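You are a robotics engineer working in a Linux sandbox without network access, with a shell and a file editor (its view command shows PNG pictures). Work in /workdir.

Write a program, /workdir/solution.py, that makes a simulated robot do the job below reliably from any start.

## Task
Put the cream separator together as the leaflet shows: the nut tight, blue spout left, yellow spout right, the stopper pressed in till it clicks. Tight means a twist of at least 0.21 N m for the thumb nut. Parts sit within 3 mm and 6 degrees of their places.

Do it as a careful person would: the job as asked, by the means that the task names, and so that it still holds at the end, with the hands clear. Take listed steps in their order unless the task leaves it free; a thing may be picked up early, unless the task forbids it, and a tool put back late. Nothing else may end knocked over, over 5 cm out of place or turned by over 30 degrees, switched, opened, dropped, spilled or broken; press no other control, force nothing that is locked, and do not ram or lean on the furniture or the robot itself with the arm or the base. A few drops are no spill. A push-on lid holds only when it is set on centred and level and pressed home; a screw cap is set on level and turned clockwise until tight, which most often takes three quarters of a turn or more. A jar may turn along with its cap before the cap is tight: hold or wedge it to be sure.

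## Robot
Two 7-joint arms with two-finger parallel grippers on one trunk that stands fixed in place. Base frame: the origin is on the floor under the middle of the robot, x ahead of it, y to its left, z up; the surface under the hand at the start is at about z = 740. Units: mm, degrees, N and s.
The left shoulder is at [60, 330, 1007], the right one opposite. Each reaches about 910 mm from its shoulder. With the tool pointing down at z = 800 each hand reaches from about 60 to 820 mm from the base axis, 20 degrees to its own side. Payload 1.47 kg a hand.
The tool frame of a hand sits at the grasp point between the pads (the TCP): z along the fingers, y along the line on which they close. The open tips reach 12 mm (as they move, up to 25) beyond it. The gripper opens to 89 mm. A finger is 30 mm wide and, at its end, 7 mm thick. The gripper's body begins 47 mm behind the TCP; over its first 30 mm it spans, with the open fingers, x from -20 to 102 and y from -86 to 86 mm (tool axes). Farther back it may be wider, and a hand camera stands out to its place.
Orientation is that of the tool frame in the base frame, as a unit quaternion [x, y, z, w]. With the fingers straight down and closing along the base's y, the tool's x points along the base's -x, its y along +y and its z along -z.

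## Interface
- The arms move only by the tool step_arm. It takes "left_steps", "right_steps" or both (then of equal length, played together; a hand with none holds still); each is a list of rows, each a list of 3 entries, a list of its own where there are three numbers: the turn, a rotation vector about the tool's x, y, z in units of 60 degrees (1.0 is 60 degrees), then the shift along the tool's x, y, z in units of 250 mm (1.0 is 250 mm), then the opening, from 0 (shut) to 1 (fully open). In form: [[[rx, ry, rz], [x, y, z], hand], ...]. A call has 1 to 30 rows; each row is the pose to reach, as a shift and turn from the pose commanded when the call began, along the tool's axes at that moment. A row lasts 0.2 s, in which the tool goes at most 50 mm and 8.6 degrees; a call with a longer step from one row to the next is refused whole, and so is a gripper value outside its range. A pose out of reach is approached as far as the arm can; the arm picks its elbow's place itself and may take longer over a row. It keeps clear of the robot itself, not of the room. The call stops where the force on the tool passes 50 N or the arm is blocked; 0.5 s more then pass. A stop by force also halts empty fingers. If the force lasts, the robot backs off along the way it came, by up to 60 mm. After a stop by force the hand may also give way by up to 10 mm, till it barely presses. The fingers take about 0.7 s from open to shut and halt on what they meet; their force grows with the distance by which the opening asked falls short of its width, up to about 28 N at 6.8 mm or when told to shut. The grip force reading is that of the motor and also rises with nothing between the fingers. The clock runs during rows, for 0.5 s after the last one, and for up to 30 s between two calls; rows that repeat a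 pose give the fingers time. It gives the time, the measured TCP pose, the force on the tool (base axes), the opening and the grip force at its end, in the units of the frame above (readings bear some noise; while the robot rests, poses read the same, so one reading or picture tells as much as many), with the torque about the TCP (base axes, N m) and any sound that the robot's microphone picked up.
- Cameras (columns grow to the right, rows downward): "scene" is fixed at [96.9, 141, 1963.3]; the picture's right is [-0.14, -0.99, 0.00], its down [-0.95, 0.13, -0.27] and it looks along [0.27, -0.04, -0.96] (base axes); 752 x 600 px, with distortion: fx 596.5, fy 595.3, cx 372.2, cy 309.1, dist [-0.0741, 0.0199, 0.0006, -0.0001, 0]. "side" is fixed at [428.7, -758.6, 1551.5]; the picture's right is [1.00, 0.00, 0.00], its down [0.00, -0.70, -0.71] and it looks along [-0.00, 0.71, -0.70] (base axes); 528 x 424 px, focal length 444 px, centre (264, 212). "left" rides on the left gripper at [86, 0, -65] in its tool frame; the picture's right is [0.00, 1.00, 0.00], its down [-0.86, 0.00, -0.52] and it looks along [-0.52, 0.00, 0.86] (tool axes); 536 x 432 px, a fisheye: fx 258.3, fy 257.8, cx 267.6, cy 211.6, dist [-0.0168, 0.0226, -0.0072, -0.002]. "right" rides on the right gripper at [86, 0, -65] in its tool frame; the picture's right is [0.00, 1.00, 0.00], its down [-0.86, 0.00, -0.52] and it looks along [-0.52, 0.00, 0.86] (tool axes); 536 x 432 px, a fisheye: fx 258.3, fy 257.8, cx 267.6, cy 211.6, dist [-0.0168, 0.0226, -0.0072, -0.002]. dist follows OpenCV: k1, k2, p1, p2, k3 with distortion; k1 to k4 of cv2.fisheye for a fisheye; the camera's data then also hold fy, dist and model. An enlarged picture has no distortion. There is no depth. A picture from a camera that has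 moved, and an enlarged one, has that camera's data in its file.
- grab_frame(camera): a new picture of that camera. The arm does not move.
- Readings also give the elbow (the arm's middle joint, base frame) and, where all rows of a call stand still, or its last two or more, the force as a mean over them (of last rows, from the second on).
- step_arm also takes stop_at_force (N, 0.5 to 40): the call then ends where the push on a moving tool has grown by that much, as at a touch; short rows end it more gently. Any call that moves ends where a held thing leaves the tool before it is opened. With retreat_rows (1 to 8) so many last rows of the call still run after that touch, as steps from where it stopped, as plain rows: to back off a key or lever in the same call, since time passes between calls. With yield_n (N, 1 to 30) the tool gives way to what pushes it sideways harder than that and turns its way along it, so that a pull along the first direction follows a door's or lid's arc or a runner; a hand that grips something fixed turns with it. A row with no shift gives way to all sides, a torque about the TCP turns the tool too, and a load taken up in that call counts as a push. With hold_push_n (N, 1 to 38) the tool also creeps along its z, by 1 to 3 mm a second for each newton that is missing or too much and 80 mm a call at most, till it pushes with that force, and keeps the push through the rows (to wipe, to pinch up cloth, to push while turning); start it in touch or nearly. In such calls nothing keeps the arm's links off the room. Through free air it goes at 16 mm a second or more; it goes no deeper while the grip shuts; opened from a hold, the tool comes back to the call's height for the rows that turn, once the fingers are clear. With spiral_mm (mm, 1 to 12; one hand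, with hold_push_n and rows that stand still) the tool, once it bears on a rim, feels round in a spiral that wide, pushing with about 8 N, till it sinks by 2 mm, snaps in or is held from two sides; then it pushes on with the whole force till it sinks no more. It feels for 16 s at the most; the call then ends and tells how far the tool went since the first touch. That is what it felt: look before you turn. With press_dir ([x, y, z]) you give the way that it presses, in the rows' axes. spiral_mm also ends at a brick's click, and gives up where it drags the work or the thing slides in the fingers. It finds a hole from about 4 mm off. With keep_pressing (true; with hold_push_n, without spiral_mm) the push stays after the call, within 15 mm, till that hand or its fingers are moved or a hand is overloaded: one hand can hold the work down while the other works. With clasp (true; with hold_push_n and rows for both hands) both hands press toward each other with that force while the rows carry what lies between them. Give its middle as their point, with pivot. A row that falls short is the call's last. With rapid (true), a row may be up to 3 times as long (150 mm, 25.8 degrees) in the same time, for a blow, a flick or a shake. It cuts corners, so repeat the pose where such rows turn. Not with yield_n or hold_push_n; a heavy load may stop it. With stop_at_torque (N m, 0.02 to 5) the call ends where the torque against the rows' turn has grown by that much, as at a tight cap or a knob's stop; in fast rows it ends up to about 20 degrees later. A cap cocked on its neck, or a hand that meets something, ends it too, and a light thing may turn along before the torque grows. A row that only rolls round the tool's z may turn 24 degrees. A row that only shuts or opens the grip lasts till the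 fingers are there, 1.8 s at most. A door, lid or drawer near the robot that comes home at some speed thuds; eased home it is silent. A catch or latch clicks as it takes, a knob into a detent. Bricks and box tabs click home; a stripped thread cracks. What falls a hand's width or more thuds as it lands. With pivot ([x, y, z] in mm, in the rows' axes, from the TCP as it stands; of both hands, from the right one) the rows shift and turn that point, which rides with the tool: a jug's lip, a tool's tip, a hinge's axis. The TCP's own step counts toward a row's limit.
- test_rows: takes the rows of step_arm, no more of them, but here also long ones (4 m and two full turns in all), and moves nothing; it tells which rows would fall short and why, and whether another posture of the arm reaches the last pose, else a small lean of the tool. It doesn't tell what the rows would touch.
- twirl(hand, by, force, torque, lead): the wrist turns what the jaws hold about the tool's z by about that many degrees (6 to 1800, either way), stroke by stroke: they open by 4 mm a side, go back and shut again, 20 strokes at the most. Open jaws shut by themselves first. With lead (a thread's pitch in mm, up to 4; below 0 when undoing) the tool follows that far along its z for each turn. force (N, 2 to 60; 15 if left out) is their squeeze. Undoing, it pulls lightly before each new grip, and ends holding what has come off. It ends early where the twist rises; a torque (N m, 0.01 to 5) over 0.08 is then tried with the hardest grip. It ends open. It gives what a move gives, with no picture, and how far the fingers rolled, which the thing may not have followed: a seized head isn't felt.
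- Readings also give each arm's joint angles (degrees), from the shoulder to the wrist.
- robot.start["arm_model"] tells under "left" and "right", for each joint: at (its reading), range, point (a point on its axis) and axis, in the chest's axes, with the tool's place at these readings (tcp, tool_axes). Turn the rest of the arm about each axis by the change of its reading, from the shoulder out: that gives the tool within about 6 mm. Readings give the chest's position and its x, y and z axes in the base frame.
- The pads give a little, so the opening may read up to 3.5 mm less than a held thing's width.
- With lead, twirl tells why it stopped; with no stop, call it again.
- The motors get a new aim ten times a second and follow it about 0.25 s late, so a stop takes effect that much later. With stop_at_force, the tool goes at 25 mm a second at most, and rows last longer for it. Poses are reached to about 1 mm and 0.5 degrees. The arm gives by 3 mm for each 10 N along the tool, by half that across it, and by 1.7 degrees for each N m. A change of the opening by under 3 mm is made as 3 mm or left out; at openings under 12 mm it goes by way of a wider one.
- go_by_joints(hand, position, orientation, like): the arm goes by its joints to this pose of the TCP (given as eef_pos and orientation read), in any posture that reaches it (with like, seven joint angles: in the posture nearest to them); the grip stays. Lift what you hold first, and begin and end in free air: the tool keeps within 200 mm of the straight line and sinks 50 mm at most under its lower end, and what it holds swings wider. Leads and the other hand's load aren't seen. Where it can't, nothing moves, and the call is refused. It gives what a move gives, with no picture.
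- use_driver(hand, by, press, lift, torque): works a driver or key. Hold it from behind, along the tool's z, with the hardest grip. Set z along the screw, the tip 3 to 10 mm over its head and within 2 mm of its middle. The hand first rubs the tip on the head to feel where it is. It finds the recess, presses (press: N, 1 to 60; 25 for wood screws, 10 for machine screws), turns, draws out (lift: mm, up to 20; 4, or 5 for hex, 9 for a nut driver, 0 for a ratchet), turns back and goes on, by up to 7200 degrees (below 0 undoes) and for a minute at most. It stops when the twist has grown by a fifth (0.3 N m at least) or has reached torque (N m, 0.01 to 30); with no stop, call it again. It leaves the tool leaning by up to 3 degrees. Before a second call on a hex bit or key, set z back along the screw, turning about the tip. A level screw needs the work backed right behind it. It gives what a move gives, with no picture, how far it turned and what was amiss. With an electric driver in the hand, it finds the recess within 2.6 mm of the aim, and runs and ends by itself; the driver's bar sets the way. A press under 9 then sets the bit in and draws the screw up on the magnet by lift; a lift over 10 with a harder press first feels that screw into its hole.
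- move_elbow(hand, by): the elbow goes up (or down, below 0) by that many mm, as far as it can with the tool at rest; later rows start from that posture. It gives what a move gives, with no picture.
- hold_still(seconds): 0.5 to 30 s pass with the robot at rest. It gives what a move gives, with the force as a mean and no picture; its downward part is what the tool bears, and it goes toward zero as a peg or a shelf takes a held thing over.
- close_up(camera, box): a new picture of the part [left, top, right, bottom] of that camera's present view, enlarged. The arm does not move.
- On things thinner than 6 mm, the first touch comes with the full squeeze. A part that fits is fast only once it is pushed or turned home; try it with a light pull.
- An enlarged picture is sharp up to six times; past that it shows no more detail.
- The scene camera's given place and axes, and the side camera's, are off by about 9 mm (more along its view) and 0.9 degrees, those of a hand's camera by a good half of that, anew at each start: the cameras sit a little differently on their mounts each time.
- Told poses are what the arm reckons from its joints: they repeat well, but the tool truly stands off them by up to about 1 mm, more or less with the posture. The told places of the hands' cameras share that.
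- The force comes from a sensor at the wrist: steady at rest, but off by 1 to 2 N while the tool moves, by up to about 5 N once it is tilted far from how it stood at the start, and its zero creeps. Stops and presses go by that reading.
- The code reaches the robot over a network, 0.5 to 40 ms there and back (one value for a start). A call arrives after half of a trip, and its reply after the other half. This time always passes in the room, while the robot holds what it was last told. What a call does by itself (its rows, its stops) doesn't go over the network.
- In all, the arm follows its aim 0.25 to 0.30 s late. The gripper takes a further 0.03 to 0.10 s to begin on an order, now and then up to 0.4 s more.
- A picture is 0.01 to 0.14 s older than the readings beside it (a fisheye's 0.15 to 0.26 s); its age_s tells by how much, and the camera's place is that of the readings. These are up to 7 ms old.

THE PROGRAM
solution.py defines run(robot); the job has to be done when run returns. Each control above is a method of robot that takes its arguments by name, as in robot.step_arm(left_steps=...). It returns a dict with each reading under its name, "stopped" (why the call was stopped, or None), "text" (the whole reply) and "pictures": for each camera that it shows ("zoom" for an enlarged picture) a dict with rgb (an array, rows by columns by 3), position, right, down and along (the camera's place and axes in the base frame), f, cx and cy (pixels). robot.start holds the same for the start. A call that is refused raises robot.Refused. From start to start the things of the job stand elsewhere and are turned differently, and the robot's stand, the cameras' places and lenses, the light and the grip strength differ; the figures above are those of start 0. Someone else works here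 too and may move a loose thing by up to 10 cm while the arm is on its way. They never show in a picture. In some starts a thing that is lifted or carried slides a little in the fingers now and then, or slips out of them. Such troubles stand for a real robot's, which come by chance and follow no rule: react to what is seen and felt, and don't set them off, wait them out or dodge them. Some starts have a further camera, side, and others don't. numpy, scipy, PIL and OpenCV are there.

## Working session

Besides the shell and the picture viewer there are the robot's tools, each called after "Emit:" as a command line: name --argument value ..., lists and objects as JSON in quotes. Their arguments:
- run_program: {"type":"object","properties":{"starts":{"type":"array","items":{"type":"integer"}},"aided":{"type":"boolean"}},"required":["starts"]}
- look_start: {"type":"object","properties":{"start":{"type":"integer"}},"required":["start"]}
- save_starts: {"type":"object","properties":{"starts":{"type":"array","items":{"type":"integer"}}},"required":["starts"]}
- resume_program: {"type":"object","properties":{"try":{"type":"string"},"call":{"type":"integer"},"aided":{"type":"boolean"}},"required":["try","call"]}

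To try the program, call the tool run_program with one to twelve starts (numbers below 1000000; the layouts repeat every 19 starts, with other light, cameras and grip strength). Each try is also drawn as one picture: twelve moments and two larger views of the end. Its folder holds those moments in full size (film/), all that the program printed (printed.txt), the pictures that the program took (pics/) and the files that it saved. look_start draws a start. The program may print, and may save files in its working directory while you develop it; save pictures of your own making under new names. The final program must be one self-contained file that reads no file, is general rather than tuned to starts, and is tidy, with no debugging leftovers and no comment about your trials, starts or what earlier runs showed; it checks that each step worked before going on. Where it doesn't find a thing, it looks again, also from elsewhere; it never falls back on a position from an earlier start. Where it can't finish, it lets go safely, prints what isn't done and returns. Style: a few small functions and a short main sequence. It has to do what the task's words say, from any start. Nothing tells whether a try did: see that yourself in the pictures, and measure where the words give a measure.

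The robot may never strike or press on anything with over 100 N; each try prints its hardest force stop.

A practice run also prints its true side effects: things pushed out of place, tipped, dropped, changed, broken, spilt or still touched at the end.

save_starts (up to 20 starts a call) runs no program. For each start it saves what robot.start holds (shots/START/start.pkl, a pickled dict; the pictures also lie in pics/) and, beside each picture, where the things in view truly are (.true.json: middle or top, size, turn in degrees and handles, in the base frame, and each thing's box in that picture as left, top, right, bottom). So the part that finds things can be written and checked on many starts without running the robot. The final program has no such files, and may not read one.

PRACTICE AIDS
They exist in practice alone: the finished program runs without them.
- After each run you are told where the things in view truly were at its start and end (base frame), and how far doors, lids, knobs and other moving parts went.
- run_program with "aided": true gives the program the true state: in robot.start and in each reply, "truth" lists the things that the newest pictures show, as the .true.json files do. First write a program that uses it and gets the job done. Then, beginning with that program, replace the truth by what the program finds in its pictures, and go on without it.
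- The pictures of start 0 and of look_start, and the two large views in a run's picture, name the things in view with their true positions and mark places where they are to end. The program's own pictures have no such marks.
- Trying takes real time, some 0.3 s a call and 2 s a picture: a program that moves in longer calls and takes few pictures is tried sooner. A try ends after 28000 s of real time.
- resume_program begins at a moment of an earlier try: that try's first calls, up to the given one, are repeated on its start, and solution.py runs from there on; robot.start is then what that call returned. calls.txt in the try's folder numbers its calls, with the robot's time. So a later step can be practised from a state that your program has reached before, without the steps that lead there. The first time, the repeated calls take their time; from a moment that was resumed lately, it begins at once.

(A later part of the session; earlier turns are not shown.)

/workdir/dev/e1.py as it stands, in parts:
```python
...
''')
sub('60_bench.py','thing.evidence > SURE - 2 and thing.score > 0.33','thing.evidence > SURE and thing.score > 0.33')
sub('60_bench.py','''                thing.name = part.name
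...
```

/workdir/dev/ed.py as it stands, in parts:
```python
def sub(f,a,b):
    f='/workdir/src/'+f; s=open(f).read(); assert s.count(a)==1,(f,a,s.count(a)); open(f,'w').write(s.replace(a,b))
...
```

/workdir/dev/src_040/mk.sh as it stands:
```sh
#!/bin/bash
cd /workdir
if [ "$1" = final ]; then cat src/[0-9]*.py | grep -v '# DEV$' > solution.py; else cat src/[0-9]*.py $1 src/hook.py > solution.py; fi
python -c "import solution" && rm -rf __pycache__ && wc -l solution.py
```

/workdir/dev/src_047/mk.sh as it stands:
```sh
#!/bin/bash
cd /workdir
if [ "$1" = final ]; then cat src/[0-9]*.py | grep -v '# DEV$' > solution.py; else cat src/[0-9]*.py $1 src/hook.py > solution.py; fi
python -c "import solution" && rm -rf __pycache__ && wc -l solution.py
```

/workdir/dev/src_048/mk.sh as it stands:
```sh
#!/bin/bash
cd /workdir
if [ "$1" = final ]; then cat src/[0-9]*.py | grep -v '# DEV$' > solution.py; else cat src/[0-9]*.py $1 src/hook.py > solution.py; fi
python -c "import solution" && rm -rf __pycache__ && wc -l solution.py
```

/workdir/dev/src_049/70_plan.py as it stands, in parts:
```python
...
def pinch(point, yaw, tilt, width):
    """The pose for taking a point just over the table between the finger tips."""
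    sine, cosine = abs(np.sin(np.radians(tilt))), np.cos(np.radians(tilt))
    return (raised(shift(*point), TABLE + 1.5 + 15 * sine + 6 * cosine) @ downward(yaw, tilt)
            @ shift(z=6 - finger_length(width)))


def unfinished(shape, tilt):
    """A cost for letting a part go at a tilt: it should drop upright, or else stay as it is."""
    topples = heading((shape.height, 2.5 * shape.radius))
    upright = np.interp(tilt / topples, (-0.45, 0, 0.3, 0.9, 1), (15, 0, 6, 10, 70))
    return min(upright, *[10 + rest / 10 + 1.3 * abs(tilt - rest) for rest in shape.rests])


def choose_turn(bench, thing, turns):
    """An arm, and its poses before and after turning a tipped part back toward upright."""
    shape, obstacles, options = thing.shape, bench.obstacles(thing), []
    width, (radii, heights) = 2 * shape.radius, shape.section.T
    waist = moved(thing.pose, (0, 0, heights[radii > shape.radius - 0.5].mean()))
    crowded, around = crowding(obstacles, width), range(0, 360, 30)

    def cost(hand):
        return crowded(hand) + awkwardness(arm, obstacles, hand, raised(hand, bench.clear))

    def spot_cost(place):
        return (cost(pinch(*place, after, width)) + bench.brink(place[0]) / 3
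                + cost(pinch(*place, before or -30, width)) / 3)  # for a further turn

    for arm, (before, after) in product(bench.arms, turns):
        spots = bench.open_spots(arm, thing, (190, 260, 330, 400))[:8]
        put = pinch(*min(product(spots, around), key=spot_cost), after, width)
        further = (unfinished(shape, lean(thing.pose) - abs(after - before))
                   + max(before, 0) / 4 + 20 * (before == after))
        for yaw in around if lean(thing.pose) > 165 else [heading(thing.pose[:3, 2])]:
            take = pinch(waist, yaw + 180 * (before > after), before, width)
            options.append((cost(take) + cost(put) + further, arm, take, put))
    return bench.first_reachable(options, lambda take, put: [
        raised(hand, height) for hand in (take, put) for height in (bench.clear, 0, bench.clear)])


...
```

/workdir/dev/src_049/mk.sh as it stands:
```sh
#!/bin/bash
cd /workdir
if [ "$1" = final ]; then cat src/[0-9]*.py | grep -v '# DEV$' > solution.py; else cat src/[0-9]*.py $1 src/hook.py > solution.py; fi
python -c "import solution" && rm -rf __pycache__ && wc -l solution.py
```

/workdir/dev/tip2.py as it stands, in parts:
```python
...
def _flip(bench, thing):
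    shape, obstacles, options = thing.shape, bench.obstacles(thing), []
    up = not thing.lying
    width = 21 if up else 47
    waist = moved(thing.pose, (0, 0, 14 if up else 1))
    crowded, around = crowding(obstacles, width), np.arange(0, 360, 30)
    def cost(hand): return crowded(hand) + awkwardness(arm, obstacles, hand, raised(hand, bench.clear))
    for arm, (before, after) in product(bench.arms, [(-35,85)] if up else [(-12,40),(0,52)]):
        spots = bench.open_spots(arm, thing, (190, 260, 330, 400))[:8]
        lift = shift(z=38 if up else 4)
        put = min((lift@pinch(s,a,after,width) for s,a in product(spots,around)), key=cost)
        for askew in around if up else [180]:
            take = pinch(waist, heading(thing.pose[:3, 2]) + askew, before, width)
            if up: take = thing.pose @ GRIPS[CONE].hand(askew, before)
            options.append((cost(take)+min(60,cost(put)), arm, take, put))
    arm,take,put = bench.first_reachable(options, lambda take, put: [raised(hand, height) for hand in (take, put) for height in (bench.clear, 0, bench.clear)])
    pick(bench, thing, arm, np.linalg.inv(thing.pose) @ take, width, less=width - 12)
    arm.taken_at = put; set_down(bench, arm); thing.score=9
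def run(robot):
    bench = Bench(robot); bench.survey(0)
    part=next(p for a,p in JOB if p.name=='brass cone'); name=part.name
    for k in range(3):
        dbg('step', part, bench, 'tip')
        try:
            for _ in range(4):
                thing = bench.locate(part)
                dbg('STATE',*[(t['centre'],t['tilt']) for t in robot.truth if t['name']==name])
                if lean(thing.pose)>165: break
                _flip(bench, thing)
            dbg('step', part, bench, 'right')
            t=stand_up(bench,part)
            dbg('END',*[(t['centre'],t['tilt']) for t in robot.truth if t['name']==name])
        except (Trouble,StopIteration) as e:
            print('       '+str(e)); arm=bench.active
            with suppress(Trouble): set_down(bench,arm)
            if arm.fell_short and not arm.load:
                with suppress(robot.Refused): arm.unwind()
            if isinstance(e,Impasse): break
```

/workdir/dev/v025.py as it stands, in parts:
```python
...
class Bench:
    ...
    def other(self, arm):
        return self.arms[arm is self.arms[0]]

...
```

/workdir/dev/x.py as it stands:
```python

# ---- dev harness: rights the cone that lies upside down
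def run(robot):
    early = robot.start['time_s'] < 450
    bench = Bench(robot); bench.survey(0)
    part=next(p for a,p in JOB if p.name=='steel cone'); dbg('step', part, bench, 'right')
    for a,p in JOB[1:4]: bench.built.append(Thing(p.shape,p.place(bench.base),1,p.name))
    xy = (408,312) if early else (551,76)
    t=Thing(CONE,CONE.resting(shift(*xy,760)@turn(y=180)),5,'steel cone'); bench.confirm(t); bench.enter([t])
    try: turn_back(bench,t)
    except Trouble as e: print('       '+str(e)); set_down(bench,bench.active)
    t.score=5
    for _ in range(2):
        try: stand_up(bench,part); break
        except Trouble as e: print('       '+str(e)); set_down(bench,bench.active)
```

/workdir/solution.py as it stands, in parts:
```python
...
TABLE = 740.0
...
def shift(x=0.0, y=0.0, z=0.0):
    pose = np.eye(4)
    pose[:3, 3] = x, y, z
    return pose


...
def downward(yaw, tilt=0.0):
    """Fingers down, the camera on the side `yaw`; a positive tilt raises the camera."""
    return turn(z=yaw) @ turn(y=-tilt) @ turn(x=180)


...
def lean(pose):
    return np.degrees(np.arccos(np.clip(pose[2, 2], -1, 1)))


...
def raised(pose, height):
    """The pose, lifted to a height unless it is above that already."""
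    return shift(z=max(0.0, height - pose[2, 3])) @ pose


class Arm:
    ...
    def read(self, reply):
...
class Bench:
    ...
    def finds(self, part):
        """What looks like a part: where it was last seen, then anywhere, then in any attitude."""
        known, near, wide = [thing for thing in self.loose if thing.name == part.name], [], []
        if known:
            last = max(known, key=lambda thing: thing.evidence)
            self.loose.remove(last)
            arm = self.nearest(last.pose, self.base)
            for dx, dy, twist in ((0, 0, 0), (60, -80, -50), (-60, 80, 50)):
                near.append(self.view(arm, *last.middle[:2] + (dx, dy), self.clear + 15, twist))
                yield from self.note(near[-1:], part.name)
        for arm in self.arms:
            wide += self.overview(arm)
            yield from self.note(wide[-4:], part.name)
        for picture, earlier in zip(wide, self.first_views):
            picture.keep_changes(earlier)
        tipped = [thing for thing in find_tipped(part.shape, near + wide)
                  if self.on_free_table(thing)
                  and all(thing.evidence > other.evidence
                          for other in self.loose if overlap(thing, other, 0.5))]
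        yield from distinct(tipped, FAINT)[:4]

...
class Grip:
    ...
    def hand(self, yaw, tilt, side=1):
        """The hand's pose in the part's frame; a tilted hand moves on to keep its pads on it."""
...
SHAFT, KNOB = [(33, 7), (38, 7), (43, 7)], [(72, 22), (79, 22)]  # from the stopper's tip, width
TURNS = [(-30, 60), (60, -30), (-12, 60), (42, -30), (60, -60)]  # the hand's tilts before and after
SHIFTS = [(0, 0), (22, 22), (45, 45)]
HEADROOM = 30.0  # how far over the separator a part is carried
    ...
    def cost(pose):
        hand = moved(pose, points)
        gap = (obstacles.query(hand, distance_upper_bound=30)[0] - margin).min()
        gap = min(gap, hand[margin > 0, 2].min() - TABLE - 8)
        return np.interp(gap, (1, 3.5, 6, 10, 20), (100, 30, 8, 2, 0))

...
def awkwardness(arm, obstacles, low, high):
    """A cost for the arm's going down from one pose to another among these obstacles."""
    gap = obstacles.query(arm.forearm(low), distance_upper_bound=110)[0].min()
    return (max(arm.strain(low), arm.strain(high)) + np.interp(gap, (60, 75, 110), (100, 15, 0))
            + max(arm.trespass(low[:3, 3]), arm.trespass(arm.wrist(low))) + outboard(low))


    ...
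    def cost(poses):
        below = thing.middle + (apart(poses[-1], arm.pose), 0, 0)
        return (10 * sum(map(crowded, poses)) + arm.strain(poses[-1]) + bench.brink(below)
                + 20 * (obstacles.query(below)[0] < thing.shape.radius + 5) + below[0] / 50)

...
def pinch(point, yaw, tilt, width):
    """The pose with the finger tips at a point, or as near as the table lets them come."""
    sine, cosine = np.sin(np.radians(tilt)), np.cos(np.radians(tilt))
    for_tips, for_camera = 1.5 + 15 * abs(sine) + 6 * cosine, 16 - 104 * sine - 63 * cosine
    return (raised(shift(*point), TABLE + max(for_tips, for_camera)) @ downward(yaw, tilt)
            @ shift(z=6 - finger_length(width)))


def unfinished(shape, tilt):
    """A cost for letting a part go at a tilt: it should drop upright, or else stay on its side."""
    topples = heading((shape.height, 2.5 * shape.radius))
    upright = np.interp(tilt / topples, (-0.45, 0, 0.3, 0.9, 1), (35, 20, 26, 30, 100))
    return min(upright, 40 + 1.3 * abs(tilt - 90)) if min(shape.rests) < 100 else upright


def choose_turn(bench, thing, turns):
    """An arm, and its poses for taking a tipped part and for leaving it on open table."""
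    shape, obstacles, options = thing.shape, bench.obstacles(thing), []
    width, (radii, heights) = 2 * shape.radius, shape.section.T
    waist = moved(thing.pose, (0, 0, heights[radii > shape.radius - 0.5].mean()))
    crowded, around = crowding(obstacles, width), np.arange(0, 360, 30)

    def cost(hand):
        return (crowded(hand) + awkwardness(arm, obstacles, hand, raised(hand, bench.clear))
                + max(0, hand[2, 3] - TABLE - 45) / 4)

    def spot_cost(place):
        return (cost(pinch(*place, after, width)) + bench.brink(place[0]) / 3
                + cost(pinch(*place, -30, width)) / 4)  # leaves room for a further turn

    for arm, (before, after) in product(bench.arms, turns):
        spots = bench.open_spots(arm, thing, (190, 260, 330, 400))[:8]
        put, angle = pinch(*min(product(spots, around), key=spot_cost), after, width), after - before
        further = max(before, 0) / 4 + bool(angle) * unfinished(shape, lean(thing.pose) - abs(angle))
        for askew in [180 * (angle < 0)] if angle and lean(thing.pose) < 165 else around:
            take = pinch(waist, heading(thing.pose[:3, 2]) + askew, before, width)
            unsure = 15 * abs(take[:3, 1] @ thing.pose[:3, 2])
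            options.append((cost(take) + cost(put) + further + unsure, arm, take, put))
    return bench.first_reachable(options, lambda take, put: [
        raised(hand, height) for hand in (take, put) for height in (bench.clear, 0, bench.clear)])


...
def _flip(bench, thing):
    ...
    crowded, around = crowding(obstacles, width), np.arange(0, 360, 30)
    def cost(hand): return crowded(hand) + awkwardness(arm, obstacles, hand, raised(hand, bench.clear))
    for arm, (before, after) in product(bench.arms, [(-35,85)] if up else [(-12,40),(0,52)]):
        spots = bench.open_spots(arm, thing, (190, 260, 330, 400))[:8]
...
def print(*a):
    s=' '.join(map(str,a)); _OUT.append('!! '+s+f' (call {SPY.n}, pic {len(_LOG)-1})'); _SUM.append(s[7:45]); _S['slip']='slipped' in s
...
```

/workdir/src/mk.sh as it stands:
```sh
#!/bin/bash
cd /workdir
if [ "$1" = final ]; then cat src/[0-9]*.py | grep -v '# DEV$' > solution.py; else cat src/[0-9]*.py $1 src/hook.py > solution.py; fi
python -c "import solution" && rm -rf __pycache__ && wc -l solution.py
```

View /workdir/dev/a.png

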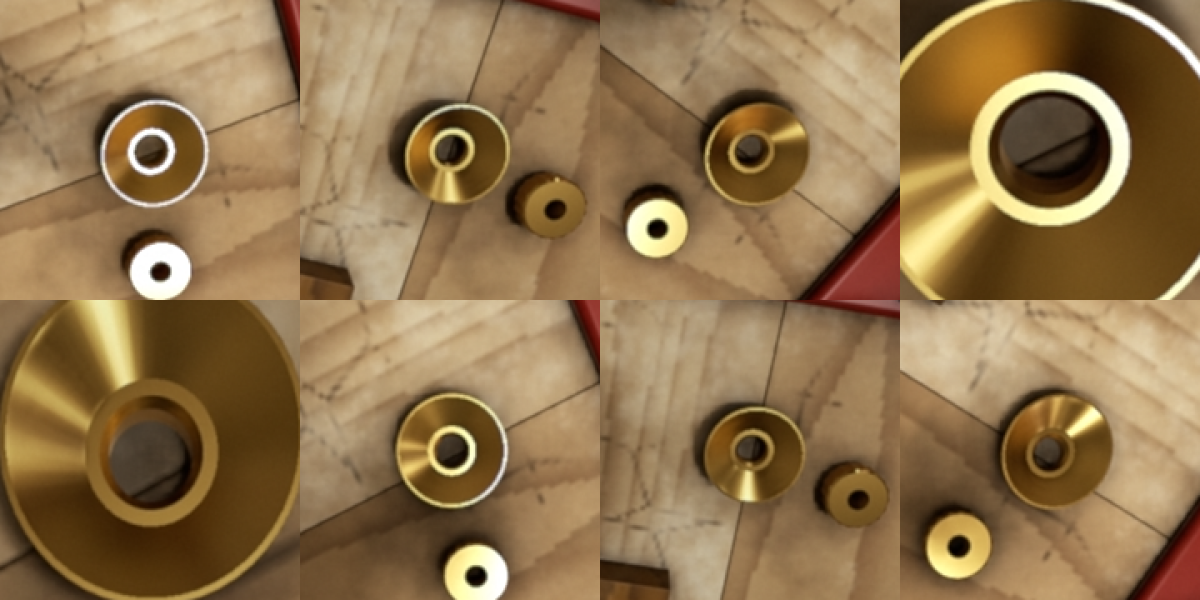

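```bash
cd /workdir/dev && cat > e.py <<'EOF'
from ed import *
sub('70_plan','TURNS = [(-30, 60), (60, -30), (-12, 60), (42, -30), (60, -60)]  # the hand\'s tilts before and after\nSHIFTS = [(0, 0), (22, 22), (45, 45)]',
 'TURNS = [(-30, 60), (60, -30), (-12, 60), (42, -30), (0, 54), (30, -24)]  # tilts before and after\nSHIFTS = [(0, 0), (22, 22), (45, 45)]  # the same, where there is no room to turn')
sub('70_plan','''    sine, cosine = np.sin(np.radians(tilt)), np.cos(np.radians(tilt))
    for_tips, for_camera = 1.5 + 15 * abs(sine) + 6 * cosine, 16 - 104 * sine - 63 * cosine
    return (raised(shift(*point), TABLE + max(for_tips, for_camera)) @ downward(yaw, tilt)
''','''    sine, cosine = abs(np.sin(np.radians(tilt))), np.cos(np.radians(tilt))
    return (raised(shift(*point), TABLE + 1.5 + 15 * sine + 6 * cosine) @ downward(yaw, tilt)
''')
sub('70_plan','or else stay on its side.','or else stay as it is.')
sub('70_plan','''(35, 20, 26, 30, 100))
    return min(upright, 40 + 1.3 * abs(tilt - 90)) if min(shape.rests) < 100 else upright''','''(15, 0, 6, 10, 70))
    return min(upright, *[10 + rest / 10 + 1.3 * abs(tilt - rest) for rest in shape.rests])''')
sub('70_plan','''        return (crowded(hand) + awkwardness(arm, obstacles, hand, raised(hand, bench.clear))
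                + max(0, hand[2, 3] - TABLE - 45) / 4)
''','''        return crowded(hand) + awkwardness(arm, obstacles, hand, raised(hand, bench.clear))
''')
sub('70_plan','''cost(pinch(*place, -30, width)) / 4)  # leaves room for a further turn''','''cost(pinch(*place, -12, width)) / 3)  # leaves room for a further turn''')
sub('70_plan','''        put, angle = pinch(*min(product(spots, around), key=spot_cost), after, width), after - before
        further = max(before, 0) / 4 + bool(angle) * unfinished(shape, lean(thing.pose) - abs(angle))
        for askew in [180 * (angle < 0)] if angle and lean(thing.pose) < 165 else around:
''','''        put = pinch(*min(product(spots, around), key=spot_cost), after, width)
        angle, tilt = after - before, lean(thing.pose)
        further = max(before, 0) / 4 + bool(angle) * unfinished(shape, tilt - abs(angle))
        for askew in [180 * (angle < 0)] if angle and tilt < 165 else around:
''')
sub('60_bench','and all(thing.evidence > other.evidence','and all(1.3 * thing.evidence > other.evidence')
EOF
cat ed.py; python e.py; cd .. ; src/mk.sh final; awk 'length>100' solution.py; grep -n 'dbg\|DEV' solution.py; cd dev; cat turns.py | head -30; timeout 500 python turns.py | cut -c1-160 | tail -30; python -m pyflakes ../solution.py 2>&1 | head
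```

```text
def sub(f,a,b):
    f='/workdir/src/'+f; s=open(f).read(); assert s.count(a)==1,(f,a,s.count(a)); open(f,'w').write(s.replace(a,b))
def cut(f,a,z,b):
    "replace from a up to (not including) z"
    f='/workdir/src/'+f; s=open(f).read(); assert s.count(a)==1,(f,a,s.count(a)); i=s.index(a); j=s.index(z,i+1) if z else len(s); open(f,'w').write(s[:i]+b+s[j:])
1531 solution.py
        put, angle = pinch(*min(product(spots, around), key=spot_cost), after, width), after - before
        further = max(before, 0) / 4 + bool(angle) * unfinished(shape, lean(thing.pose) - abs(angle))
"which turn is chosen for tipped parts at random places"
from fake import *
from multiprocessing import Pool
def one(k):
    b=mk(k,('bowl foot','rubber ring','steel cone','brass cone','bowl hood','yellow spout')); rnd=np.random.default_rng(k); out=[]
    for sh,tilt in ((HOOD,125),(CONE,180),(CONE,129),(FOOT,180),(NUT,180),(FLOAT,143),(CONE,129.1),(CONE,129.2)):
        while True:
            xy=b.base[:2,3]+(rnd.uniform(-150,200),rnd.uniform(-420,420)); t=Thing(sh,sh.resting(shift(*xy,760)@turn(z=rnd.uniform(0,360))@turn(y=tilt)),1)
            if b.obstacles(t).query(t.skin)[0].min()>2 and apart(t.pose,b.base)>120: break
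        if tilt==129.1: t.pose[:2,3]=895,-171
        if tilt==129.2: t.pose[:2,3]=b.base[:2,3]+(72,-112)
        s=f'{NAMES[sh][-4:]}{tilt}:'
        for n in range(3):
            c,arm,take,put=choose_turn(b,t,TURNS)
            if c>=100: c,arm,take,put=choose_turn(b,t,SHIFTS)
            s+=f' {c:.0f}{arm.side[0]}({180-lean(take):.0f},{180-lean(put):.0f})'
            t.pose=sh.resting(put@np.linalg.inv(take)@t.pose); s+=f'>{lean(t.pose):.0f}'
            if lean(t.pose)<75 or c>=100: break
        out.append(s)
    return ' | '.join(out)
print('\n'.join(Pool(2).map(one,[0,1,3,9,10,14])))
hood125: 47r(30,60)>35 | cone180: 79l(60,60)>60 | cone129: 60l(30,60)>39 | foot180: 71l(60,60)>60 |  nut180: 50l(30,60)>90 43l(12,60)>18 | loat143: 73l(12,60)>7
hood125: 53l(30,60)>35 | cone180: 70r(60,60)>60 | cone129: 63l(12,60)>57 | foot180: 70l(60,60)>60 |  nut180: 58r(30,60)>90 38r(30,60)>0 | loat143: 58r(30,60)>53
hood125: 73r(60,30)>35 | cone180: 71r(60,60)>60 | cone129: 13l(0,0)>129 36l(12,60)>57 | foot180: 86r(60,60)>60 |  nut180: 48r(30,60)>90 43r(12,60)>18 | loat143:
hood125: 64r(60,30)>35 | cone180: 62l(60,60)>60 | cone129: 37l(30,60)>39 | foot180: 65r(60,60)>60 |  nut180: 50l(30,60)>90 36l(30,60)>0 | loat143: 7l(0,0)>143 3
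hood125: 52r(30,60)>35 | cone180: 68l(60,60)>60 | cone129: 35l(30,60)>39 | foot180: 69l(60,60)>60 |  nut180: 61r(30,60)>90 41r(30,60)>0 | loat143: 60l(30,60)>53
hood125: 49r(30,60)>35 | cone180: 60l(60,60)>60 | cone129: 57l(42,30)>57 | foot180: 66l(60,60)>60 |  nut180: 50l(30,60)>90 44l(12,60)>18 | loat143: 4r(0,0)>143 
python3.13: No module named pyflakesTraceback (most recent call last):
  File "/workdir/dev/e.py", line 2, in <module>
    sub('70_plan','TURNS = [(-30, 60), (60, -30), (-12, 60), (42, -30), (60, -60)]  # the hand\'s tilts before and after\nSHIFTS = [(0, 0), (22, 22), (45, 45)]',
    ~~~^^^^^^^^^^^^^^^^^^^^^^^^^^^^^^^^^^^^^^^^^^^^^^^^^^^^^^^^^^^^^^^^^^^^^^^^^^^^^^^^^^^^^^^^^^^^^^^^^^^^^^^^^^^^^^^^^^^^^^^^^^^^^^^^^^^^^^^^^^^^^^^^^^^^^^^^^^
     'TURNS = [(-30, 60), (60, -30), (-12, 60), (42, -30), (0, 54), (30, -24)]  # tilts before and after\nSHIFTS = [(0, 0), (22, 22), (45, 45)]  # the same, where there is no room to turn')
     ^^^^^^^^^^^^^^^^^^^^^^^^^^^^^^^^^^^^^^^^^^^^^^^^^^^^^^^^^^^^^^^^^^^^^^^^^^^^^^^^^^^^^^^^^^^^^^^^^^^^^^^^^^^^^^^^^^^^^^^^^^^^^^^^^^^^^^^^^^^^^^^^^^^^^^^^^^^^^^^^^^^^^^^^^^^^^^^^^^^^^^^^
  File "/workdir/dev/ed.py", line 2, in sub
    f='/workdir/src/'+f; s=open(f).read(); assert s.count(a)==1,(f,a,s.count(a)); open(f,'w').write(s.replace(a,b))
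                           ~~~~^^^
FileNotFoundError: [Errno 2] No such file or directory: '/workdir/src/70_plan'
```

```bash
cd /workdir/dev && sed -i "s/'70_plan'/'70_plan.py'/; s/'60_bench'/'60_bench.py'/" e.py && python e.py; cd .. ; src/mk.sh final; awk 'length>100' solution.py; grep -n 'dbg\|DEV' solution.py; cd dev; timeout 550 python turns.py | cut -c1-330 | tail -30; cat ../src/10_geom.py
```

```text
1530 solution.py
hood125: 23r(30,60)>35 | cone180: 49l(30,24)>126 37l(42,30)>54 | cone129: 40l(30,60)>39 | foot180: 53l(0,54)>126 24l(12,60)>54 |  nut180: 29l(30,60)>90 17l(0,54)>36 | loat143: 31l(0,54)>89 17l(0,54)>35 | cone129.1: 35r(45,45)>129 78l(0,54)>75 15l(0,54)>21 | cone129.2: 17l(0,0)>129 23l(12,60)>57
hood125: 33l(30,60)>35 | cone180: 30r(0,54)>126 26r(12,60)>54 | cone129: 43l(12,60)>57 | foot180: 41l(0,54)>126 13l(12,60)>54 |  nut180: 37r(30,60)>90 11r(0,54)>36 | loat143: 29r(0,54)>89 11r(0,54)>35 | cone129.1: 40r(42,30)>57 | cone129.2: 21l(0,0)>129 13l(12,60)>57
hood125: 53r(60,30)>35 | cone180: 29r(0,54)>126 26r(12,60)>54 | cone129: 13l(0,0)>129 16l(12,60)>57 | foot180: 41r(0,54)>126 25r(12,60)>54 |  nut180: 26r(30,60)>90 11r(0,54)>36 | loat143: 37r(30,24)>89 31r(30,24)>35 | cone129.1: 30r(42,30)>57 | cone129.2: 22r(30,60)>39
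hood125: 44r(60,30)>35 | cone180: 30l(0,54)>126 14l(12,60)>54 | cone129: 13l(30,60)>39 | foot180: 47r(0,54)>126 31r(12,60)>54 |  nut180: 25l(30,60)>90 11l(12,60)>18 | loat143: 7l(0,0)>143 26l(0,54)>89 10l(12,60)>17 | cone129.1: 31r(45,45)>129 41r(42,30)>57 | cone129.2: 13r(0,0)>129 28r(12,60)>57
hood125: 18r(30,60)>35 | cone180: 29l(0,54)>126 25l(12,60)>54 | cone129: 15l(30,60)>39 | foot180: 42l(0,54)>126 26l(12,60)>54 |  nut180: 27r(30,60)>90 11r(0,54)>36 | loat143: 32l(0,54)>89 17l(0,54)>35 | cone129.1: 23r(45,45)>129 16r(12,60)>57 | cone129.2: 13r(22,22)>129 15r(30,60)>39
hood125: 29r(30,60)>35 | cone180: 31l(0,54)>126 15l(12,60)>54 | cone129: 37l(42,30)>57 | foot180: 43l(0,54)>126 15l(12,60)>54 |  nut180: 26l(30,60)>90 11l(12,60)>18 | loat143: 4r(0,0)>143 48r(30,24)>89 36r(30,24)>35 | cone129.1: 37r(60,30)>39 | cone129.2: 13r(0,0)>129 80r(30,24)>75 35r(30,24)>21
"""Puts the cream separator together with two arms and their hand cameras.

Lengths are in mm, angles in degrees and poses are 4 x 4 matrices. A part's own
frame lies in the middle of its underside, with z along its axis.
"""
from contextlib import suppress
from dataclasses import dataclass
from itertools import combinations, product

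import cv2
import numpy as np
from scipy.optimize import least_squares
from scipy.spatial import cKDTree
from scipy.spatial.transform import Rotation

TABLE = 740.0
HIGH = 1070.0  # a hand at this height clears everything on the table


class Trouble(Exception):
    """A step did not go as planned."""
    weight = 1


class Impasse(Trouble):
    """A trouble that trying again will seldom mend."""
    weight = 3


# ---------------------------------------------------------------- geometry

def shift(x=0.0, y=0.0, z=0.0):
    pose = np.eye(4)
    pose[:3, 3] = x, y, z
    return pose


def turn(x=0.0, y=0.0, z=0.0):
    return motion([0, 0, 0, x, y, z])


def motion(values):
    """The poses for rows of (shift, rotation vector)."""
    values = np.array(values, float)
    poses = np.tile(np.eye(4), values.shape[:-1] + (1, 1))
    poses[..., :3, :3] = Rotation.from_rotvec(values[..., 3:], degrees=True).as_matrix()
    poses[..., :3, 3] = values[..., :3]
    return poses


def between(start, end):
    """The (shift, rotation vector) from one pose to another, in the axes of the first."""
    step = np.linalg.inv(start) @ end
    return np.r_[step[:3, 3], Rotation.from_matrix(step[:3, :3]).as_rotvec(degrees=True)]


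def moved(pose, points):
    return np.asarray(points, float) @ pose[:3, :3].T + pose[:3, 3]


def downward(yaw, tilt=0.0):
    """Fingers down, the camera on the side `yaw`; a positive tilt raises the camera."""
    return turn(z=yaw) @ turn(y=-tilt) @ turn(x=180)


def slant(pose):
    """The shortest turn that takes fingers pointing down to those of this pose."""
    across = np.cross(pose[:3, 2], (0, 0, 1))
    return across * (180 - lean(pose)) / (np.linalg.norm(across) + 1e-9)


def heading(vector):
    return np.degrees(np.arctan2(vector[1], vector[0]))


def wrap(angle):
    return (angle + 180) % 360 - 180


def lean(pose):
    return np.degrees(np.arccos(np.clip(pose[2, 2], -1, 1)))


def apart(a, b):
    """The level distance between two poses."""
    return np.linalg.norm(a[:2, 3] - b[:2, 3])
```

```bash
cd /workdir && src/mk.sh dev/x.py
```

```text
1622 solution.py
```

Emit:
resume_program --try "049_start178" --call 233 --aided true

```text
start 178: the program ran to its end; ended at 415 s after 55 calls; force stops 0; side effects: none; picture: runs/053_start178/film.png
truly, at the start (base frame, mm): bowl foot middle [444.0, 229.0, 755.0], turned -153.0 degrees; rubber ring middle [330.0, -83.0, 744.0], turned -37.0 degrees; steel cone middle [749.0, -58.0, 749.0], turned 179.0 degrees; steel cone middle [353.0, 120.0, 749.0], turned -68.0 degrees; steel cone middle [348.0, 375.0, 749.0], turned -94.0 degrees; brass cone middle [335.0, 11.0, 749.0], turned 54.0 degrees; bowl hood middle [339.0, 271.0, 768.0], turned 94.0 degrees; blue spout middle [356.0, -263.0, 765.0], turned -83.0 degrees; yellow spout middle [664.0, -206.0, 764.0], turned -18.0 degrees; float chamber middle [409.0, -528.0, 761.0], turned -140.0 degrees; milk float middle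 [503.0, 409.0, 751.0], turned -179.0 degrees; milk tank middle [623.0, -503.0, 777.0], turned -44.0 degrees; thumb nut middle [587.0, 107.0, 747.0], turned -73.0 degrees; tank stopper middle [673.0, 130.0, 750.0], turned -180.0 degrees
truly, at the end (base frame, mm): bowl foot middle [480.0, -51.0, 809.0], turned 178.0 degrees; rubber ring middle [481.0, -51.0, 808.0], turned -101.0 degrees; steel cone middle [749.0, -58.0, 749.0], turned 179.0 degrees; steel cone middle [480.0, -51.0, 824.0], turned -85.0 degrees; steel cone middle [481.0, -51.0, 833.0], turned -145.0 degrees; brass cone middle [335.0, 11.0, 749.0], turned 54.0 degrees; bowl hood middle [339.0, 271.0, 768.0], turned 94.0 degrees; blue spout middle [356.0, -263.0, 765.0], turned -83.0 degrees; yellow spout middle [664.0, -206.0, 764.0], turned -18.0 degrees; float chamber middle [409.0, -528.0, 761.0], turned -140.0 degrees; milk float middle [503.0, 409.0, 751.0], turned -179.0 degrees; milk tank middle [623.0, -503.0, 777.0], turned -44.0 degrees; thumb nut middle [587.0, 107.0, 747.0], turned -73.0 degrees; tank stopper middle [673.0, 130.0, 750.0], turned -180.0 degrees; tap block middle [620.0, 210.0, 751.0], turned -90.0 degrees
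CRASH tion.py", line 1561, in run
    bench = Bench(robot); bench.survey(0)
                          ~~~~~~~~~~~~^^^
  File "solution.py", line 918, in survey
    raise Trouble(f"the {arm.side} camera's views of the base do not agree")
<run_path>.Trouble: the left camera's views of the base do not agree
 | base None elbow 374 1137 real 46
```

```bash
cd /workdir && grep -v 'elbow\|fingers \[' runs/053_start178/dbg.txt | cut -c1-170
```

```text
Traceback (most recent call last):
  File "solution.py", line 1618, in run
    try: _run(SPY)
         ~~~~^^^^^
  File "solution.py", line 1561, in run
    bench = Bench(robot); bench.survey(0)
                          ~~~~~~~~~~~~^^^
  File "solution.py", line 918, in survey
    raise Trouble(f"the {arm.side} camera's views of the base do not agree")
<run_path>.Trouble: the left camera's views of the base do not agree
```

```bash
cd /workdir && sed -i 's/\[(-35,85)\]/[(-24,72)]/; s/shift(z=38 if up else 4)/shift(z=14 if up else 4)/; s/cost(take)+min(60,cost(put))/cost(take)+cost(put)\/2/; s/for k in range(3):/for k in range(2):/' dev/tip2.py && src/mk.sh dev/tip2.py
```

```text
1647 solution.py
```

Emit:
run_program --starts '[7,12,16]' --aided true

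```text
start 7: the program ran to its end; ended at 1070 s after 487 calls; force stops 0; side effects: none; picture: runs/054_start7/film.png
truly, at the start (base frame, mm): bowl foot middle [444.0, 229.0, 755.0], turned -153.0 degrees; rubber ring middle [330.0, -83.0, 744.0], turned -37.0 degrees; steel cone middle [749.0, -58.0, 749.0], turned 179.0 degrees; steel cone middle [353.0, 120.0, 749.0], turned -68.0 degrees; steel cone middle [348.0, 375.0, 749.0], turned -94.0 degrees; brass cone middle [335.0, 11.0, 749.0], turned 54.0 degrees; bowl hood middle [339.0, 271.0, 768.0], turned 94.0 degrees; blue spout middle [356.0, -263.0, 765.0], turned -83.0 degrees; yellow spout middle [664.0, -206.0, 764.0], turned -18.0 degrees; float chamber middle [409.0, -528.0, 761.0], turned -140.0 degrees; milk float middle [503.0, 409.0, 751.0], turned -179.0 degrees; milk tank middle [623.0, -503.0, 777.0], turned -44.0 degrees; thumb nut middle [587.0, 107.0, 747.0], turned -73.0 degrees; tank stopper middle [673.0, 130.0, 750.0], turned -180.0 degrees; tap block middle [620.0, 210.0, 751.0], turned -90.0 degrees
truly, at the end (base frame, mm): bowl foot middle [444.0, 229.0, 755.0], turned -153.0 degrees; rubber ring middle [330.0, -83.0, 744.0], turned -37.0 degrees; steel cone middle [749.0, -58.0, 749.0], turned 179.0 degrees; steel cone middle [353.0, 120.0, 749.0], turned -68.0 degrees; steel cone middle [348.0, 375.0, 749.0], turned -94.0 degrees; brass cone middle [503.0, 342.0, 749.0], turned -134.0 degrees; bowl hood middle [339.0, 271.0, 768.0], turned 94.0 degrees; blue spout middle [356.0, -263.0, 765.0], turned -83.0 degrees; yellow spout middle [664.0, -206.0, 764.0], turned -18.0 degrees; float chamber middle [409.0, -528.0, 761.0], turned -140.0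 degrees; milk float middle [503.0, 409.0, 751.0], turned -179.0 degrees; milk tank middle [623.0, -503.0, 777.0], turned -44.0 degrees; thumb nut middle [587.0, 107.0, 747.0], turned -73.0 degrees; tank stopper middle [673.0, 130.0, 750.0], turned -180.0 degrees; tap block middle [620.0, 210.0, 751.0], turned -90.0 degrees; separator leaflet middle [888.0, 240.0, 873.0], turned -89.0 degrees
it does not stand up | base [480 -50] elbow 588 1131 real 2381

start 12: the program ran to its end; ended at 1124 s after 533 calls; force stops 0; side effects: none; picture: runs/054_start12/film.png
truly, at the start (base frame, mm): bowl foot middle [287.0, 63.0, 755.0], turned -28.0 degrees; rubber ring middle [365.0, 403.0, 744.0], turned 91.0 degrees; steel cone middle [376.0, 271.0, 749.0], turned -148.0 degrees; steel cone middle [311.0, -34.0, 749.0], turned 160.0 degrees; steel cone middle [538.0, 305.0, 749.0], turned 168.0 degrees; brass cone middle [530.0, 85.0, 749.0], turned 103.0 degrees; bowl hood middle [269.0, 428.0, 768.0], turned -42.0 degrees; blue spout middle [303.0, -250.0, 765.0], turned -85.0 degrees; yellow spout middle [483.0, -294.0, 764.0], turned 173.0 degrees; float chamber middle [337.0, -453.0, 761.0], turned -159.0 degrees; milk float middle [299.0, 193.0, 751.0], turned 8.0 degrees; milk tank middle [691.0, -375.0, 777.0], turned 137.0 degrees; thumb nut middle [458.0, 121.0, 747.0], turned 37.0 degrees; tank stopper middle [653.0, 205.0, 750.0], turned -122.0 degrees
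truly, at the end (base frame, mm): bowl foot middle [287.0, 63.0, 755.0], turned -28.0 degrees; rubber ring middle [365.0, 403.0, 744.0], turned 91.0 degrees; steel cone middle [376.0, 271.0, 749.0], turned -148.0 degrees; steel cone middle [311.0, -34.0, 749.0], turned 160.0 degrees; steel cone middle [538.0, 305.0, 749.0], turned 168.0 degrees; brass cone middle [441.0, 337.0, 749.0], turned 129.0 degrees; bowl hood middle [269.0, 428.0, 768.0], turned -42.0 degrees; blue spout middle [303.0, -250.0, 765.0], turned -85.0 degrees; yellow spout middle [483.0, -294.0, 764.0], turned 173.0 degrees; float chamber middle [337.0, -453.0, 761.0], turned -159.0 degrees; milk float middle [299.0, 193.0, 751.0], turned 8.0 degrees; milk tank middle [691.0, -375.0, 777.0], turned 137.0 degrees; thumb nut middle [458.0, 121.0, 747.0], turned 37.0 degrees; tank stopper middle [653.0, 205.0, 750.0], turned -122.0 degrees; tap block middle [570.0, 210.0, 751.0], turned -90.0 degrees; separator leaflet middle [820.0, 230.0, 873.0], turned -92.0 degrees
 | base [430 -51] elbow 590 1012 real 2485

start 16: the program ran to its end; ended at 975 s after 466 calls; force stops 0; side effects: none; picture: runs/054_start16/film.png
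truly, at the start (base frame, mm): bowl foot middle [278.0, 387.0, 755.0], turned 127.0 degrees; rubber ring middle [296.0, 222.0, 744.0], turned -92.0 degrees; steel cone middle [628.0, 159.0, 749.0], turned -104.0 degrees; steel cone middle [588.0, 430.0, 749.0], turned 56.0 degrees; steel cone middle [383.0, 339.0, 749.0], turned 15.0 degrees; brass cone middle [477.0, 297.0, 749.0], turned 52.0 degrees; bowl hood middle [412.0, 186.0, 768.0], turned -25.0 degrees; blue spout middle [344.0, -179.0, 765.0], turned -177.0 degrees; yellow spout middle [592.0, -143.0, 764.0], turned 75.0 degrees; float chamber middle [316.0, -376.0, 761.0], turned -55.0 degrees; milk float middle [339.0, 505.0, 751.0], turned 126.0 degrees; milk tank middle [510.0, -399.0, 777.0], turned 137.0 degrees; thumb nut middle [539.0, 156.0, 747.0], turned -172.0 degrees; tank stopper middle [642.0, 295.0, 750.0], turned -43.0 degrees; tap block middle [570.0, 310.0, 751.0], turned -90.0 degrees
truly, at the end (base frame, mm): bowl foot middle [278.0, 387.0, 755.0], turned 127.0 degrees; rubber ring middle [296.0, 222.0, 744.0], turned -92.0 degrees; steel cone middle [628.0, 159.0, 749.0], turned -104.0 degrees; steel cone middle [588.0, 430.0, 749.0], turned 56.0 degrees; steel cone middle [383.0, 339.0, 749.0], turned 15.0 degrees; brass cone middle [510.0, 381.0, 749.0], turned -164.0 degrees; bowl hood middle [412.0, 186.0, 768.0], turned -25.0 degrees; blue spout middle [344.0, -179.0, 765.0], turned -177.0 degrees; yellow spout middle [592.0, -143.0, 764.0], turned 75.0 degrees; float chamber middle [316.0, -376.0, 761.0], turned -55.0 degrees; milk float middle [339.0, 505.0, 751.0], turned 126.0 degrees; milk tank middle [510.0, -399.0, 777.0], turned 137.0 degrees; thumb nut middle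 [539.0, 156.0, 747.0], turned -172.0 degrees; tank stopper middle [642.0, 295.0, 750.0], turned -43.0 degrees; tap block middle [570.0, 310.0, 751.0], turned -90.0 degrees
the fingers shut to 0.0 mm and not to  | base [430 51] elbow 490 1080 real 2094
```

```bash
cd /workdir && for s in 7 12 16; do echo "#### $s"; grep -v 'elbow\|fingers \[\|survey\|bring\|test:\|hover' runs/054_start$s/dbg.txt | cut -c1-150; done
```

```text
#### 7
== tip brass cone call 87 t 103 cpu 112
 confirm p19 ev29 d[-0.1 0.1 0.0 0.0 0.0 0.0] err[0.3 0.4 -0.2] lean0/0
 STATE ([335.0, 11.0, 749.0], 0)
 confirm p23 ev33 d[-0.1 -0.3 0.0 0.0 0.0 0.0] err[0.4 -0.4 -0.2] lean0/0
 STATE ([540.0, 247.0, 749.0], 0)
 confirm p37 ev17 d[-0.3 0.5 0.0 0.0 0.0 1.9] err[-0.6 0.2 -0.3] lean129/129
 STATE ([553.0, 156.0, 754.0], 129)
 confirm p41 ev21 d[0.4 -0.1 -0.0 -18.8 179.0 0.0] err[-0.1 -0.4 -0.2] lean180/180
 STATE ([557.0, 350.0, 749.0], 180)
== right brass cone call 226 t 428 cpu 498
 confirm p44 ev21 d[-0.1 0.3 0.0 -13.1 179.5 0.0] err[-0.5 -0.3 -0.2] lean180/180
 turn left [556.5 349.7 773.5] 6 180 [560.0 336.1 767.2] 111 126
 confirm p58 ev20 d[0.7 -0.2 0.6 -2.5 -2.5 0.8] err[0.3 0.2 0.4] lean176/180
 turn left [562.0 365.6 774.1] -48 180 [560.0 336.1 767.2] 111 126
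 confirm p72 ev20 d[0.4 -0.2 0.7 -2.9 -2.8 7.5] err[0.7 -0.3 0.5] lean176/180
 turn left [560.3 366.0 774.2] -46 180 [560.0 336.1 767.2] 111 126
 confirm p76 ev18 d[-0.4 -0.4 0.0 7.2 179.9 -0.0]
 turn left [558.9 366.3 773.5] -9 180 [560.0 336.1 767.2] 111 126
 confirm p90 ev18 d[-0.3 0.2 1.2 0.1 -1.0 0.8] err[-0.2 -0.8 1.8] lean129/128
 turn left [559.7 352.7 776.4] 81 168 [507.4 337.1 766.0] 138 120
!!        it does not stand up (call 486, pic 91)
#### 12
== tip brass cone call 87 t 102 cpu 112
 confirm p19 ev28 d[-0.0 0.1 0.0 0.0 0.0 0.0] err[0.6 -0.7 -0.2] lean0/0
 STATE ([530.0, 85.0, 749.0], 0)
 confirm p33 ev16 d[0.4 0.3 0.0 -0.0 -0.0 -1.0] err[1.2 -0.1 0.7] lean129/128
 STATE ([365.0, 139.0, 753.0], 128)
 confirm p37 ev17 d[-0.4 0.2 0.0 2.1 180.0 -0.0] err[1.6 -0.4 -0.2] lean180/180
 STATE ([439.0, 350.0, 749.0], 180)
== right brass cone call 198 t 382 cpu 488
 confirm p40 ev18 d[-0.3 -0.0 0.0 3.6 180.0 -0.0] err[1.7 -0.5 -0.2] lean180/180
 turn left [440.7 349.5 773.5] -5 180 [446.9 337.1 767.2] 139 126
 confirm p54 ev19 d[0.1 0.3 0.0 0.0 0.0 -0.4] err[1.2 -0.3 0.7] lean129/128
 turn left [439.4 352.5 775.2] 109 168 [447.4 336.3 766.0] 140 120
 confirm p58 ev26 d[-0.1 0.1 0.0 0.0 0.0 0.0] err[0.8 -0.1 -0.2] lean0/0
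 END ([443.0, 344.0, 749.0], 0)
== tip brass cone call 310 t 639 cpu 850
 confirm p61 ev26 d[0.2 0.0 0.0 0.0 0.0 0.0] err[0.9 -0.1 -0.2] lean0/0
 STATE ([443.0, 344.0, 749.0], 0)
 confirm p75 ev18 d[0.3 0.2 0.0 -0.0 -0.0 0.4] err[0.7 -0.5 -0.3] lean129/129
 STATE ([382.0, 113.0, 754.0], 129)
 confirm p79 ev18 d[-0.3 0.3 0.0 6.6 179.9 -0.0] err[1.4 -0.2 -0.2] lean180/180
 STATE ([440.0, 349.0, 749.0], 180)
== right brass cone call 424 t 891 cpu 1163
 confirm p82 ev19 d[-0.2 -0.1 0.0 -11.1 179.7 0.0] err[1.5 -0.4 -0.2] lean180/180
 turn left [441.5 348.6 773.5] 4 180 [446.9 337.1 767.2] 139 126
 confirm p96 ev19 d[0.6 0.1 2.5 0.8 3.5 -2.9] err[2.1 -0.5 2.1] lean129/129
 turn left [426.7 348.0 777.6] 70 168 [447.4 336.3 766.0] 140 120
 confirm p100 ev26 d[-0.1 0.1 0.0 0.0 0.0 0.0] err[1.5 -1.0 -0.2] lean0/0
 END ([441.0, 337.0, 749.0], 0)
#### 16
== tip brass cone call 85 t 106 cpu 116
 confirm p19 ev30 d[0.3 0.0 0.0 0.0 0.0 0.0] err[-0.7 1.5 -0.2] lean0/0
 STATE ([477.0, 297.0, 749.0], 0)
 confirm p23 ev28 d[0.1 0.3 0.0 0.0 0.0 0.0] err[-1.3 1.8 -0.2] lean0/0
 STATE ([404.0, 468.0, 749.0], 0)
 confirm p27 ev29 d[0.2 0.3 0.0 0.0 0.0 0.0] err[-0.4 2.0 -0.2] lean0/0
 STATE ([389.0, 465.0, 749.0], 0)
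 confirm p31 ev29 d[0.4 0.3 0.0 0.0 0.0 0.0] err[-0.9 1.1 -0.2] lean0/0
 STATE ([400.0, 476.0, 749.0], 0)
!!        the fingers shut to 0.0 mm and not to 21 mm (call 191, pic 32)
== tip brass cone call 193 t 320 cpu 164
 confirm p35 ev28 d[-0.0 0.2 0.0 0.0 0.0 0.0] err[-0.8 1.8 -0.2] lean0/0
 STATE ([448.0, 451.0, 749.0], 0)
 confirm p39 ev29 d[-0.0 0.3 0.0 0.0 0.0 0.0] err[-0.9 1.3 -0.2] lean0/0
 STATE ([402.0, 472.0, 749.0], 0)
 confirm p53 ev26 d[0.2 -0.1 1.3 -0.4 0.5 2.2]
 STATE 
== right brass cone call 308 t 580 cpu 542
 confirm p66 ev26 d[0.0 0.1 0.8 -0.4 0.5 -0.8]
 turn left [456.0 444.9 774.4] -11 180 [446.9 439.2 767.2] 127 126
 confirm p80 ev18 d[-0.1 -0.3 0.0 -0.0 -0.0 -3.7] err[-0.8 1.7 -0.3] lean129/129
 turn left [437.9 474.7 771.2] -16 138 [508.5 381.1 768.9] -5 150
 confirm p84 ev30 d[0.2 0.1 0.0 0.0 0.0 0.0] err[-0.7 1.4 -0.2] lean0/0
 END ([510.0, 381.0, 749.0], 0)
```

```bash
cd /workdir && src/mk.sh final && awk 'length>100' solution.py; grep -n 'dbg\|DEV\|open(\|pickle\|truth' solution.py; python - <<'EOF'
import ast,re,collections
s=open('solution.py').read(); t=ast.parse(s)
names=set()
for n in ast.walk(t):
    if isinstance(n,(ast.FunctionDef,ast.ClassDef)): names.add(n.name)
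    elif isinstance(n,ast.Name) and isinstance(n.ctx,ast.Store): names.add(n.id)
    elif isinstance(n,ast.Attribute) and isinstance(n.ctx,ast.Store): names.add(n.attr)
    elif isinstance(n,ast.alias): names.add(n.asname or n.name)
print([n for n in names if len(re.findall(r'\b'+n+r'\b',s))<2])
for f in ast.walk(t):
    if isinstance(f,ast.FunctionDef):
        st={n.id for n in ast.walk(f) if isinstance(n,ast.Name) and isinstance(n.ctx,ast.Store)}|{a.arg for a in f.args.args}
        ld={n.id for n in ast.walk(f) if isinstance(n,ast.Name) and isinstance(n.ctx,ast.Load)}
        if st-ld-{'_','self'}: print(f.name,st-ld-{'_'})
EOF
grep -n '#' solution.py | cut -c1-130; cp solution.py dev/final_055.py; rm -rf dev/src_055; cp -r src dev/src_055
```

```text
1530 solution.py
[]
17:HIGH = 1070.0  # a hand at this height clears everything on the table
30:# ---------------------------------------------------------------- geometry
89:# ------------------------------------------------------------------ shapes
225:HELD_STOPPER = Shape(STOPPER.section, colours=STOPPER.colours[:3])  # between black fingers
236:# ------------------------------------------------------------------ vision
443:# ---------------------------------------------------------- finding things
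445:SURE = 12.0  # the evidence from which a thing counts as seen
446:FAINT = 8.0  # the evidence that will do where a thing is expected
622:# -------------------------------------------------------------------- arms
635:        self.partner = None  # the other arm
636:        self.load = None  # the thing in the fingers
637:        self.grasp = None  # the hand's pose in that thing's frame
638:        self.taken_at = None  # the hand's pose for putting that thing back
645:        self.wood = None  # the blueness of the table in this hand's camera
646:        self.base = None  # the separator's base as this arm measures it
725:            if np.linalg.norm(step[3:] - before[3:]) > 180:  # goes on past half a turn
829:# --------------------------------------------------------------- the bench
839:        self.setbacks = 0  # of the present step
840:        self.centre, self.first_views = None, []  # of the overviews
972:                if part.shape is not CONE:  # there is only one of its kind
1000:# ---------------------------------------------------------- choosing grips
1005:    width: float  # of the part between the fingers
1006:    height: float  # of the finger tips over the part's underside
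1007:    rise: float  # how much higher the tips of a tilted hand stay, times the sine of the tilt
1008:    wall: float = 0.0  # the radius of the wall that is pinched, or 0 to grip across the axis
1010:    play: float = 14.0  # how much wider than the part the fingers open
1025:SHAFT, KNOB = [(33, 7), (38, 7), (43, 7)], [(72, 22), (79, 22)]  # from the stopper's tip, width
1026:TURNS = [(-30, 60), (60, -30), (-12, 60), (42, -30), (0, 54), (30, -24)]  # tilts before and after
1027:SHIFTS = [(0, 0), (22, 22), (45, 45)]  # the same, where there is no room to turn
1028:HEADROOM = 30.0  # how far over the separator a part is carried
1156:                + cost(pinch(*place, -12, width)) / 3)  # leaves room for a further turn
1179:        over_knob = max(0, (-tilt if about else tilt) - 10)  # where the other hand will come
1193:# ----------------------------------------------------------------- the job
1199:    seat: float  # the height of its underside over the table, once it is in place
1201:    short: float = 0.0  # how far over its seat the hand leaves it
1209:AIMED_AT, ALLOWED = (2.5, 2.5, 3, 3.5), (3, 3, 6, 6)  # off centre, too high, leaning, turned
1227:        outward = np.sign(thing.middle[1] - bench.base[1, 3])  # from under a spout's tube
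1282:    side = 180 * (giver.grasp[2, 0] > 0)  # keeps the two cameras apart
1318:        thing.score *= high > -6  # what lies so much lower is the cone beneath
1336:    if part.shape is STOPPER:  # aims between the tank's hole and the true middle
```

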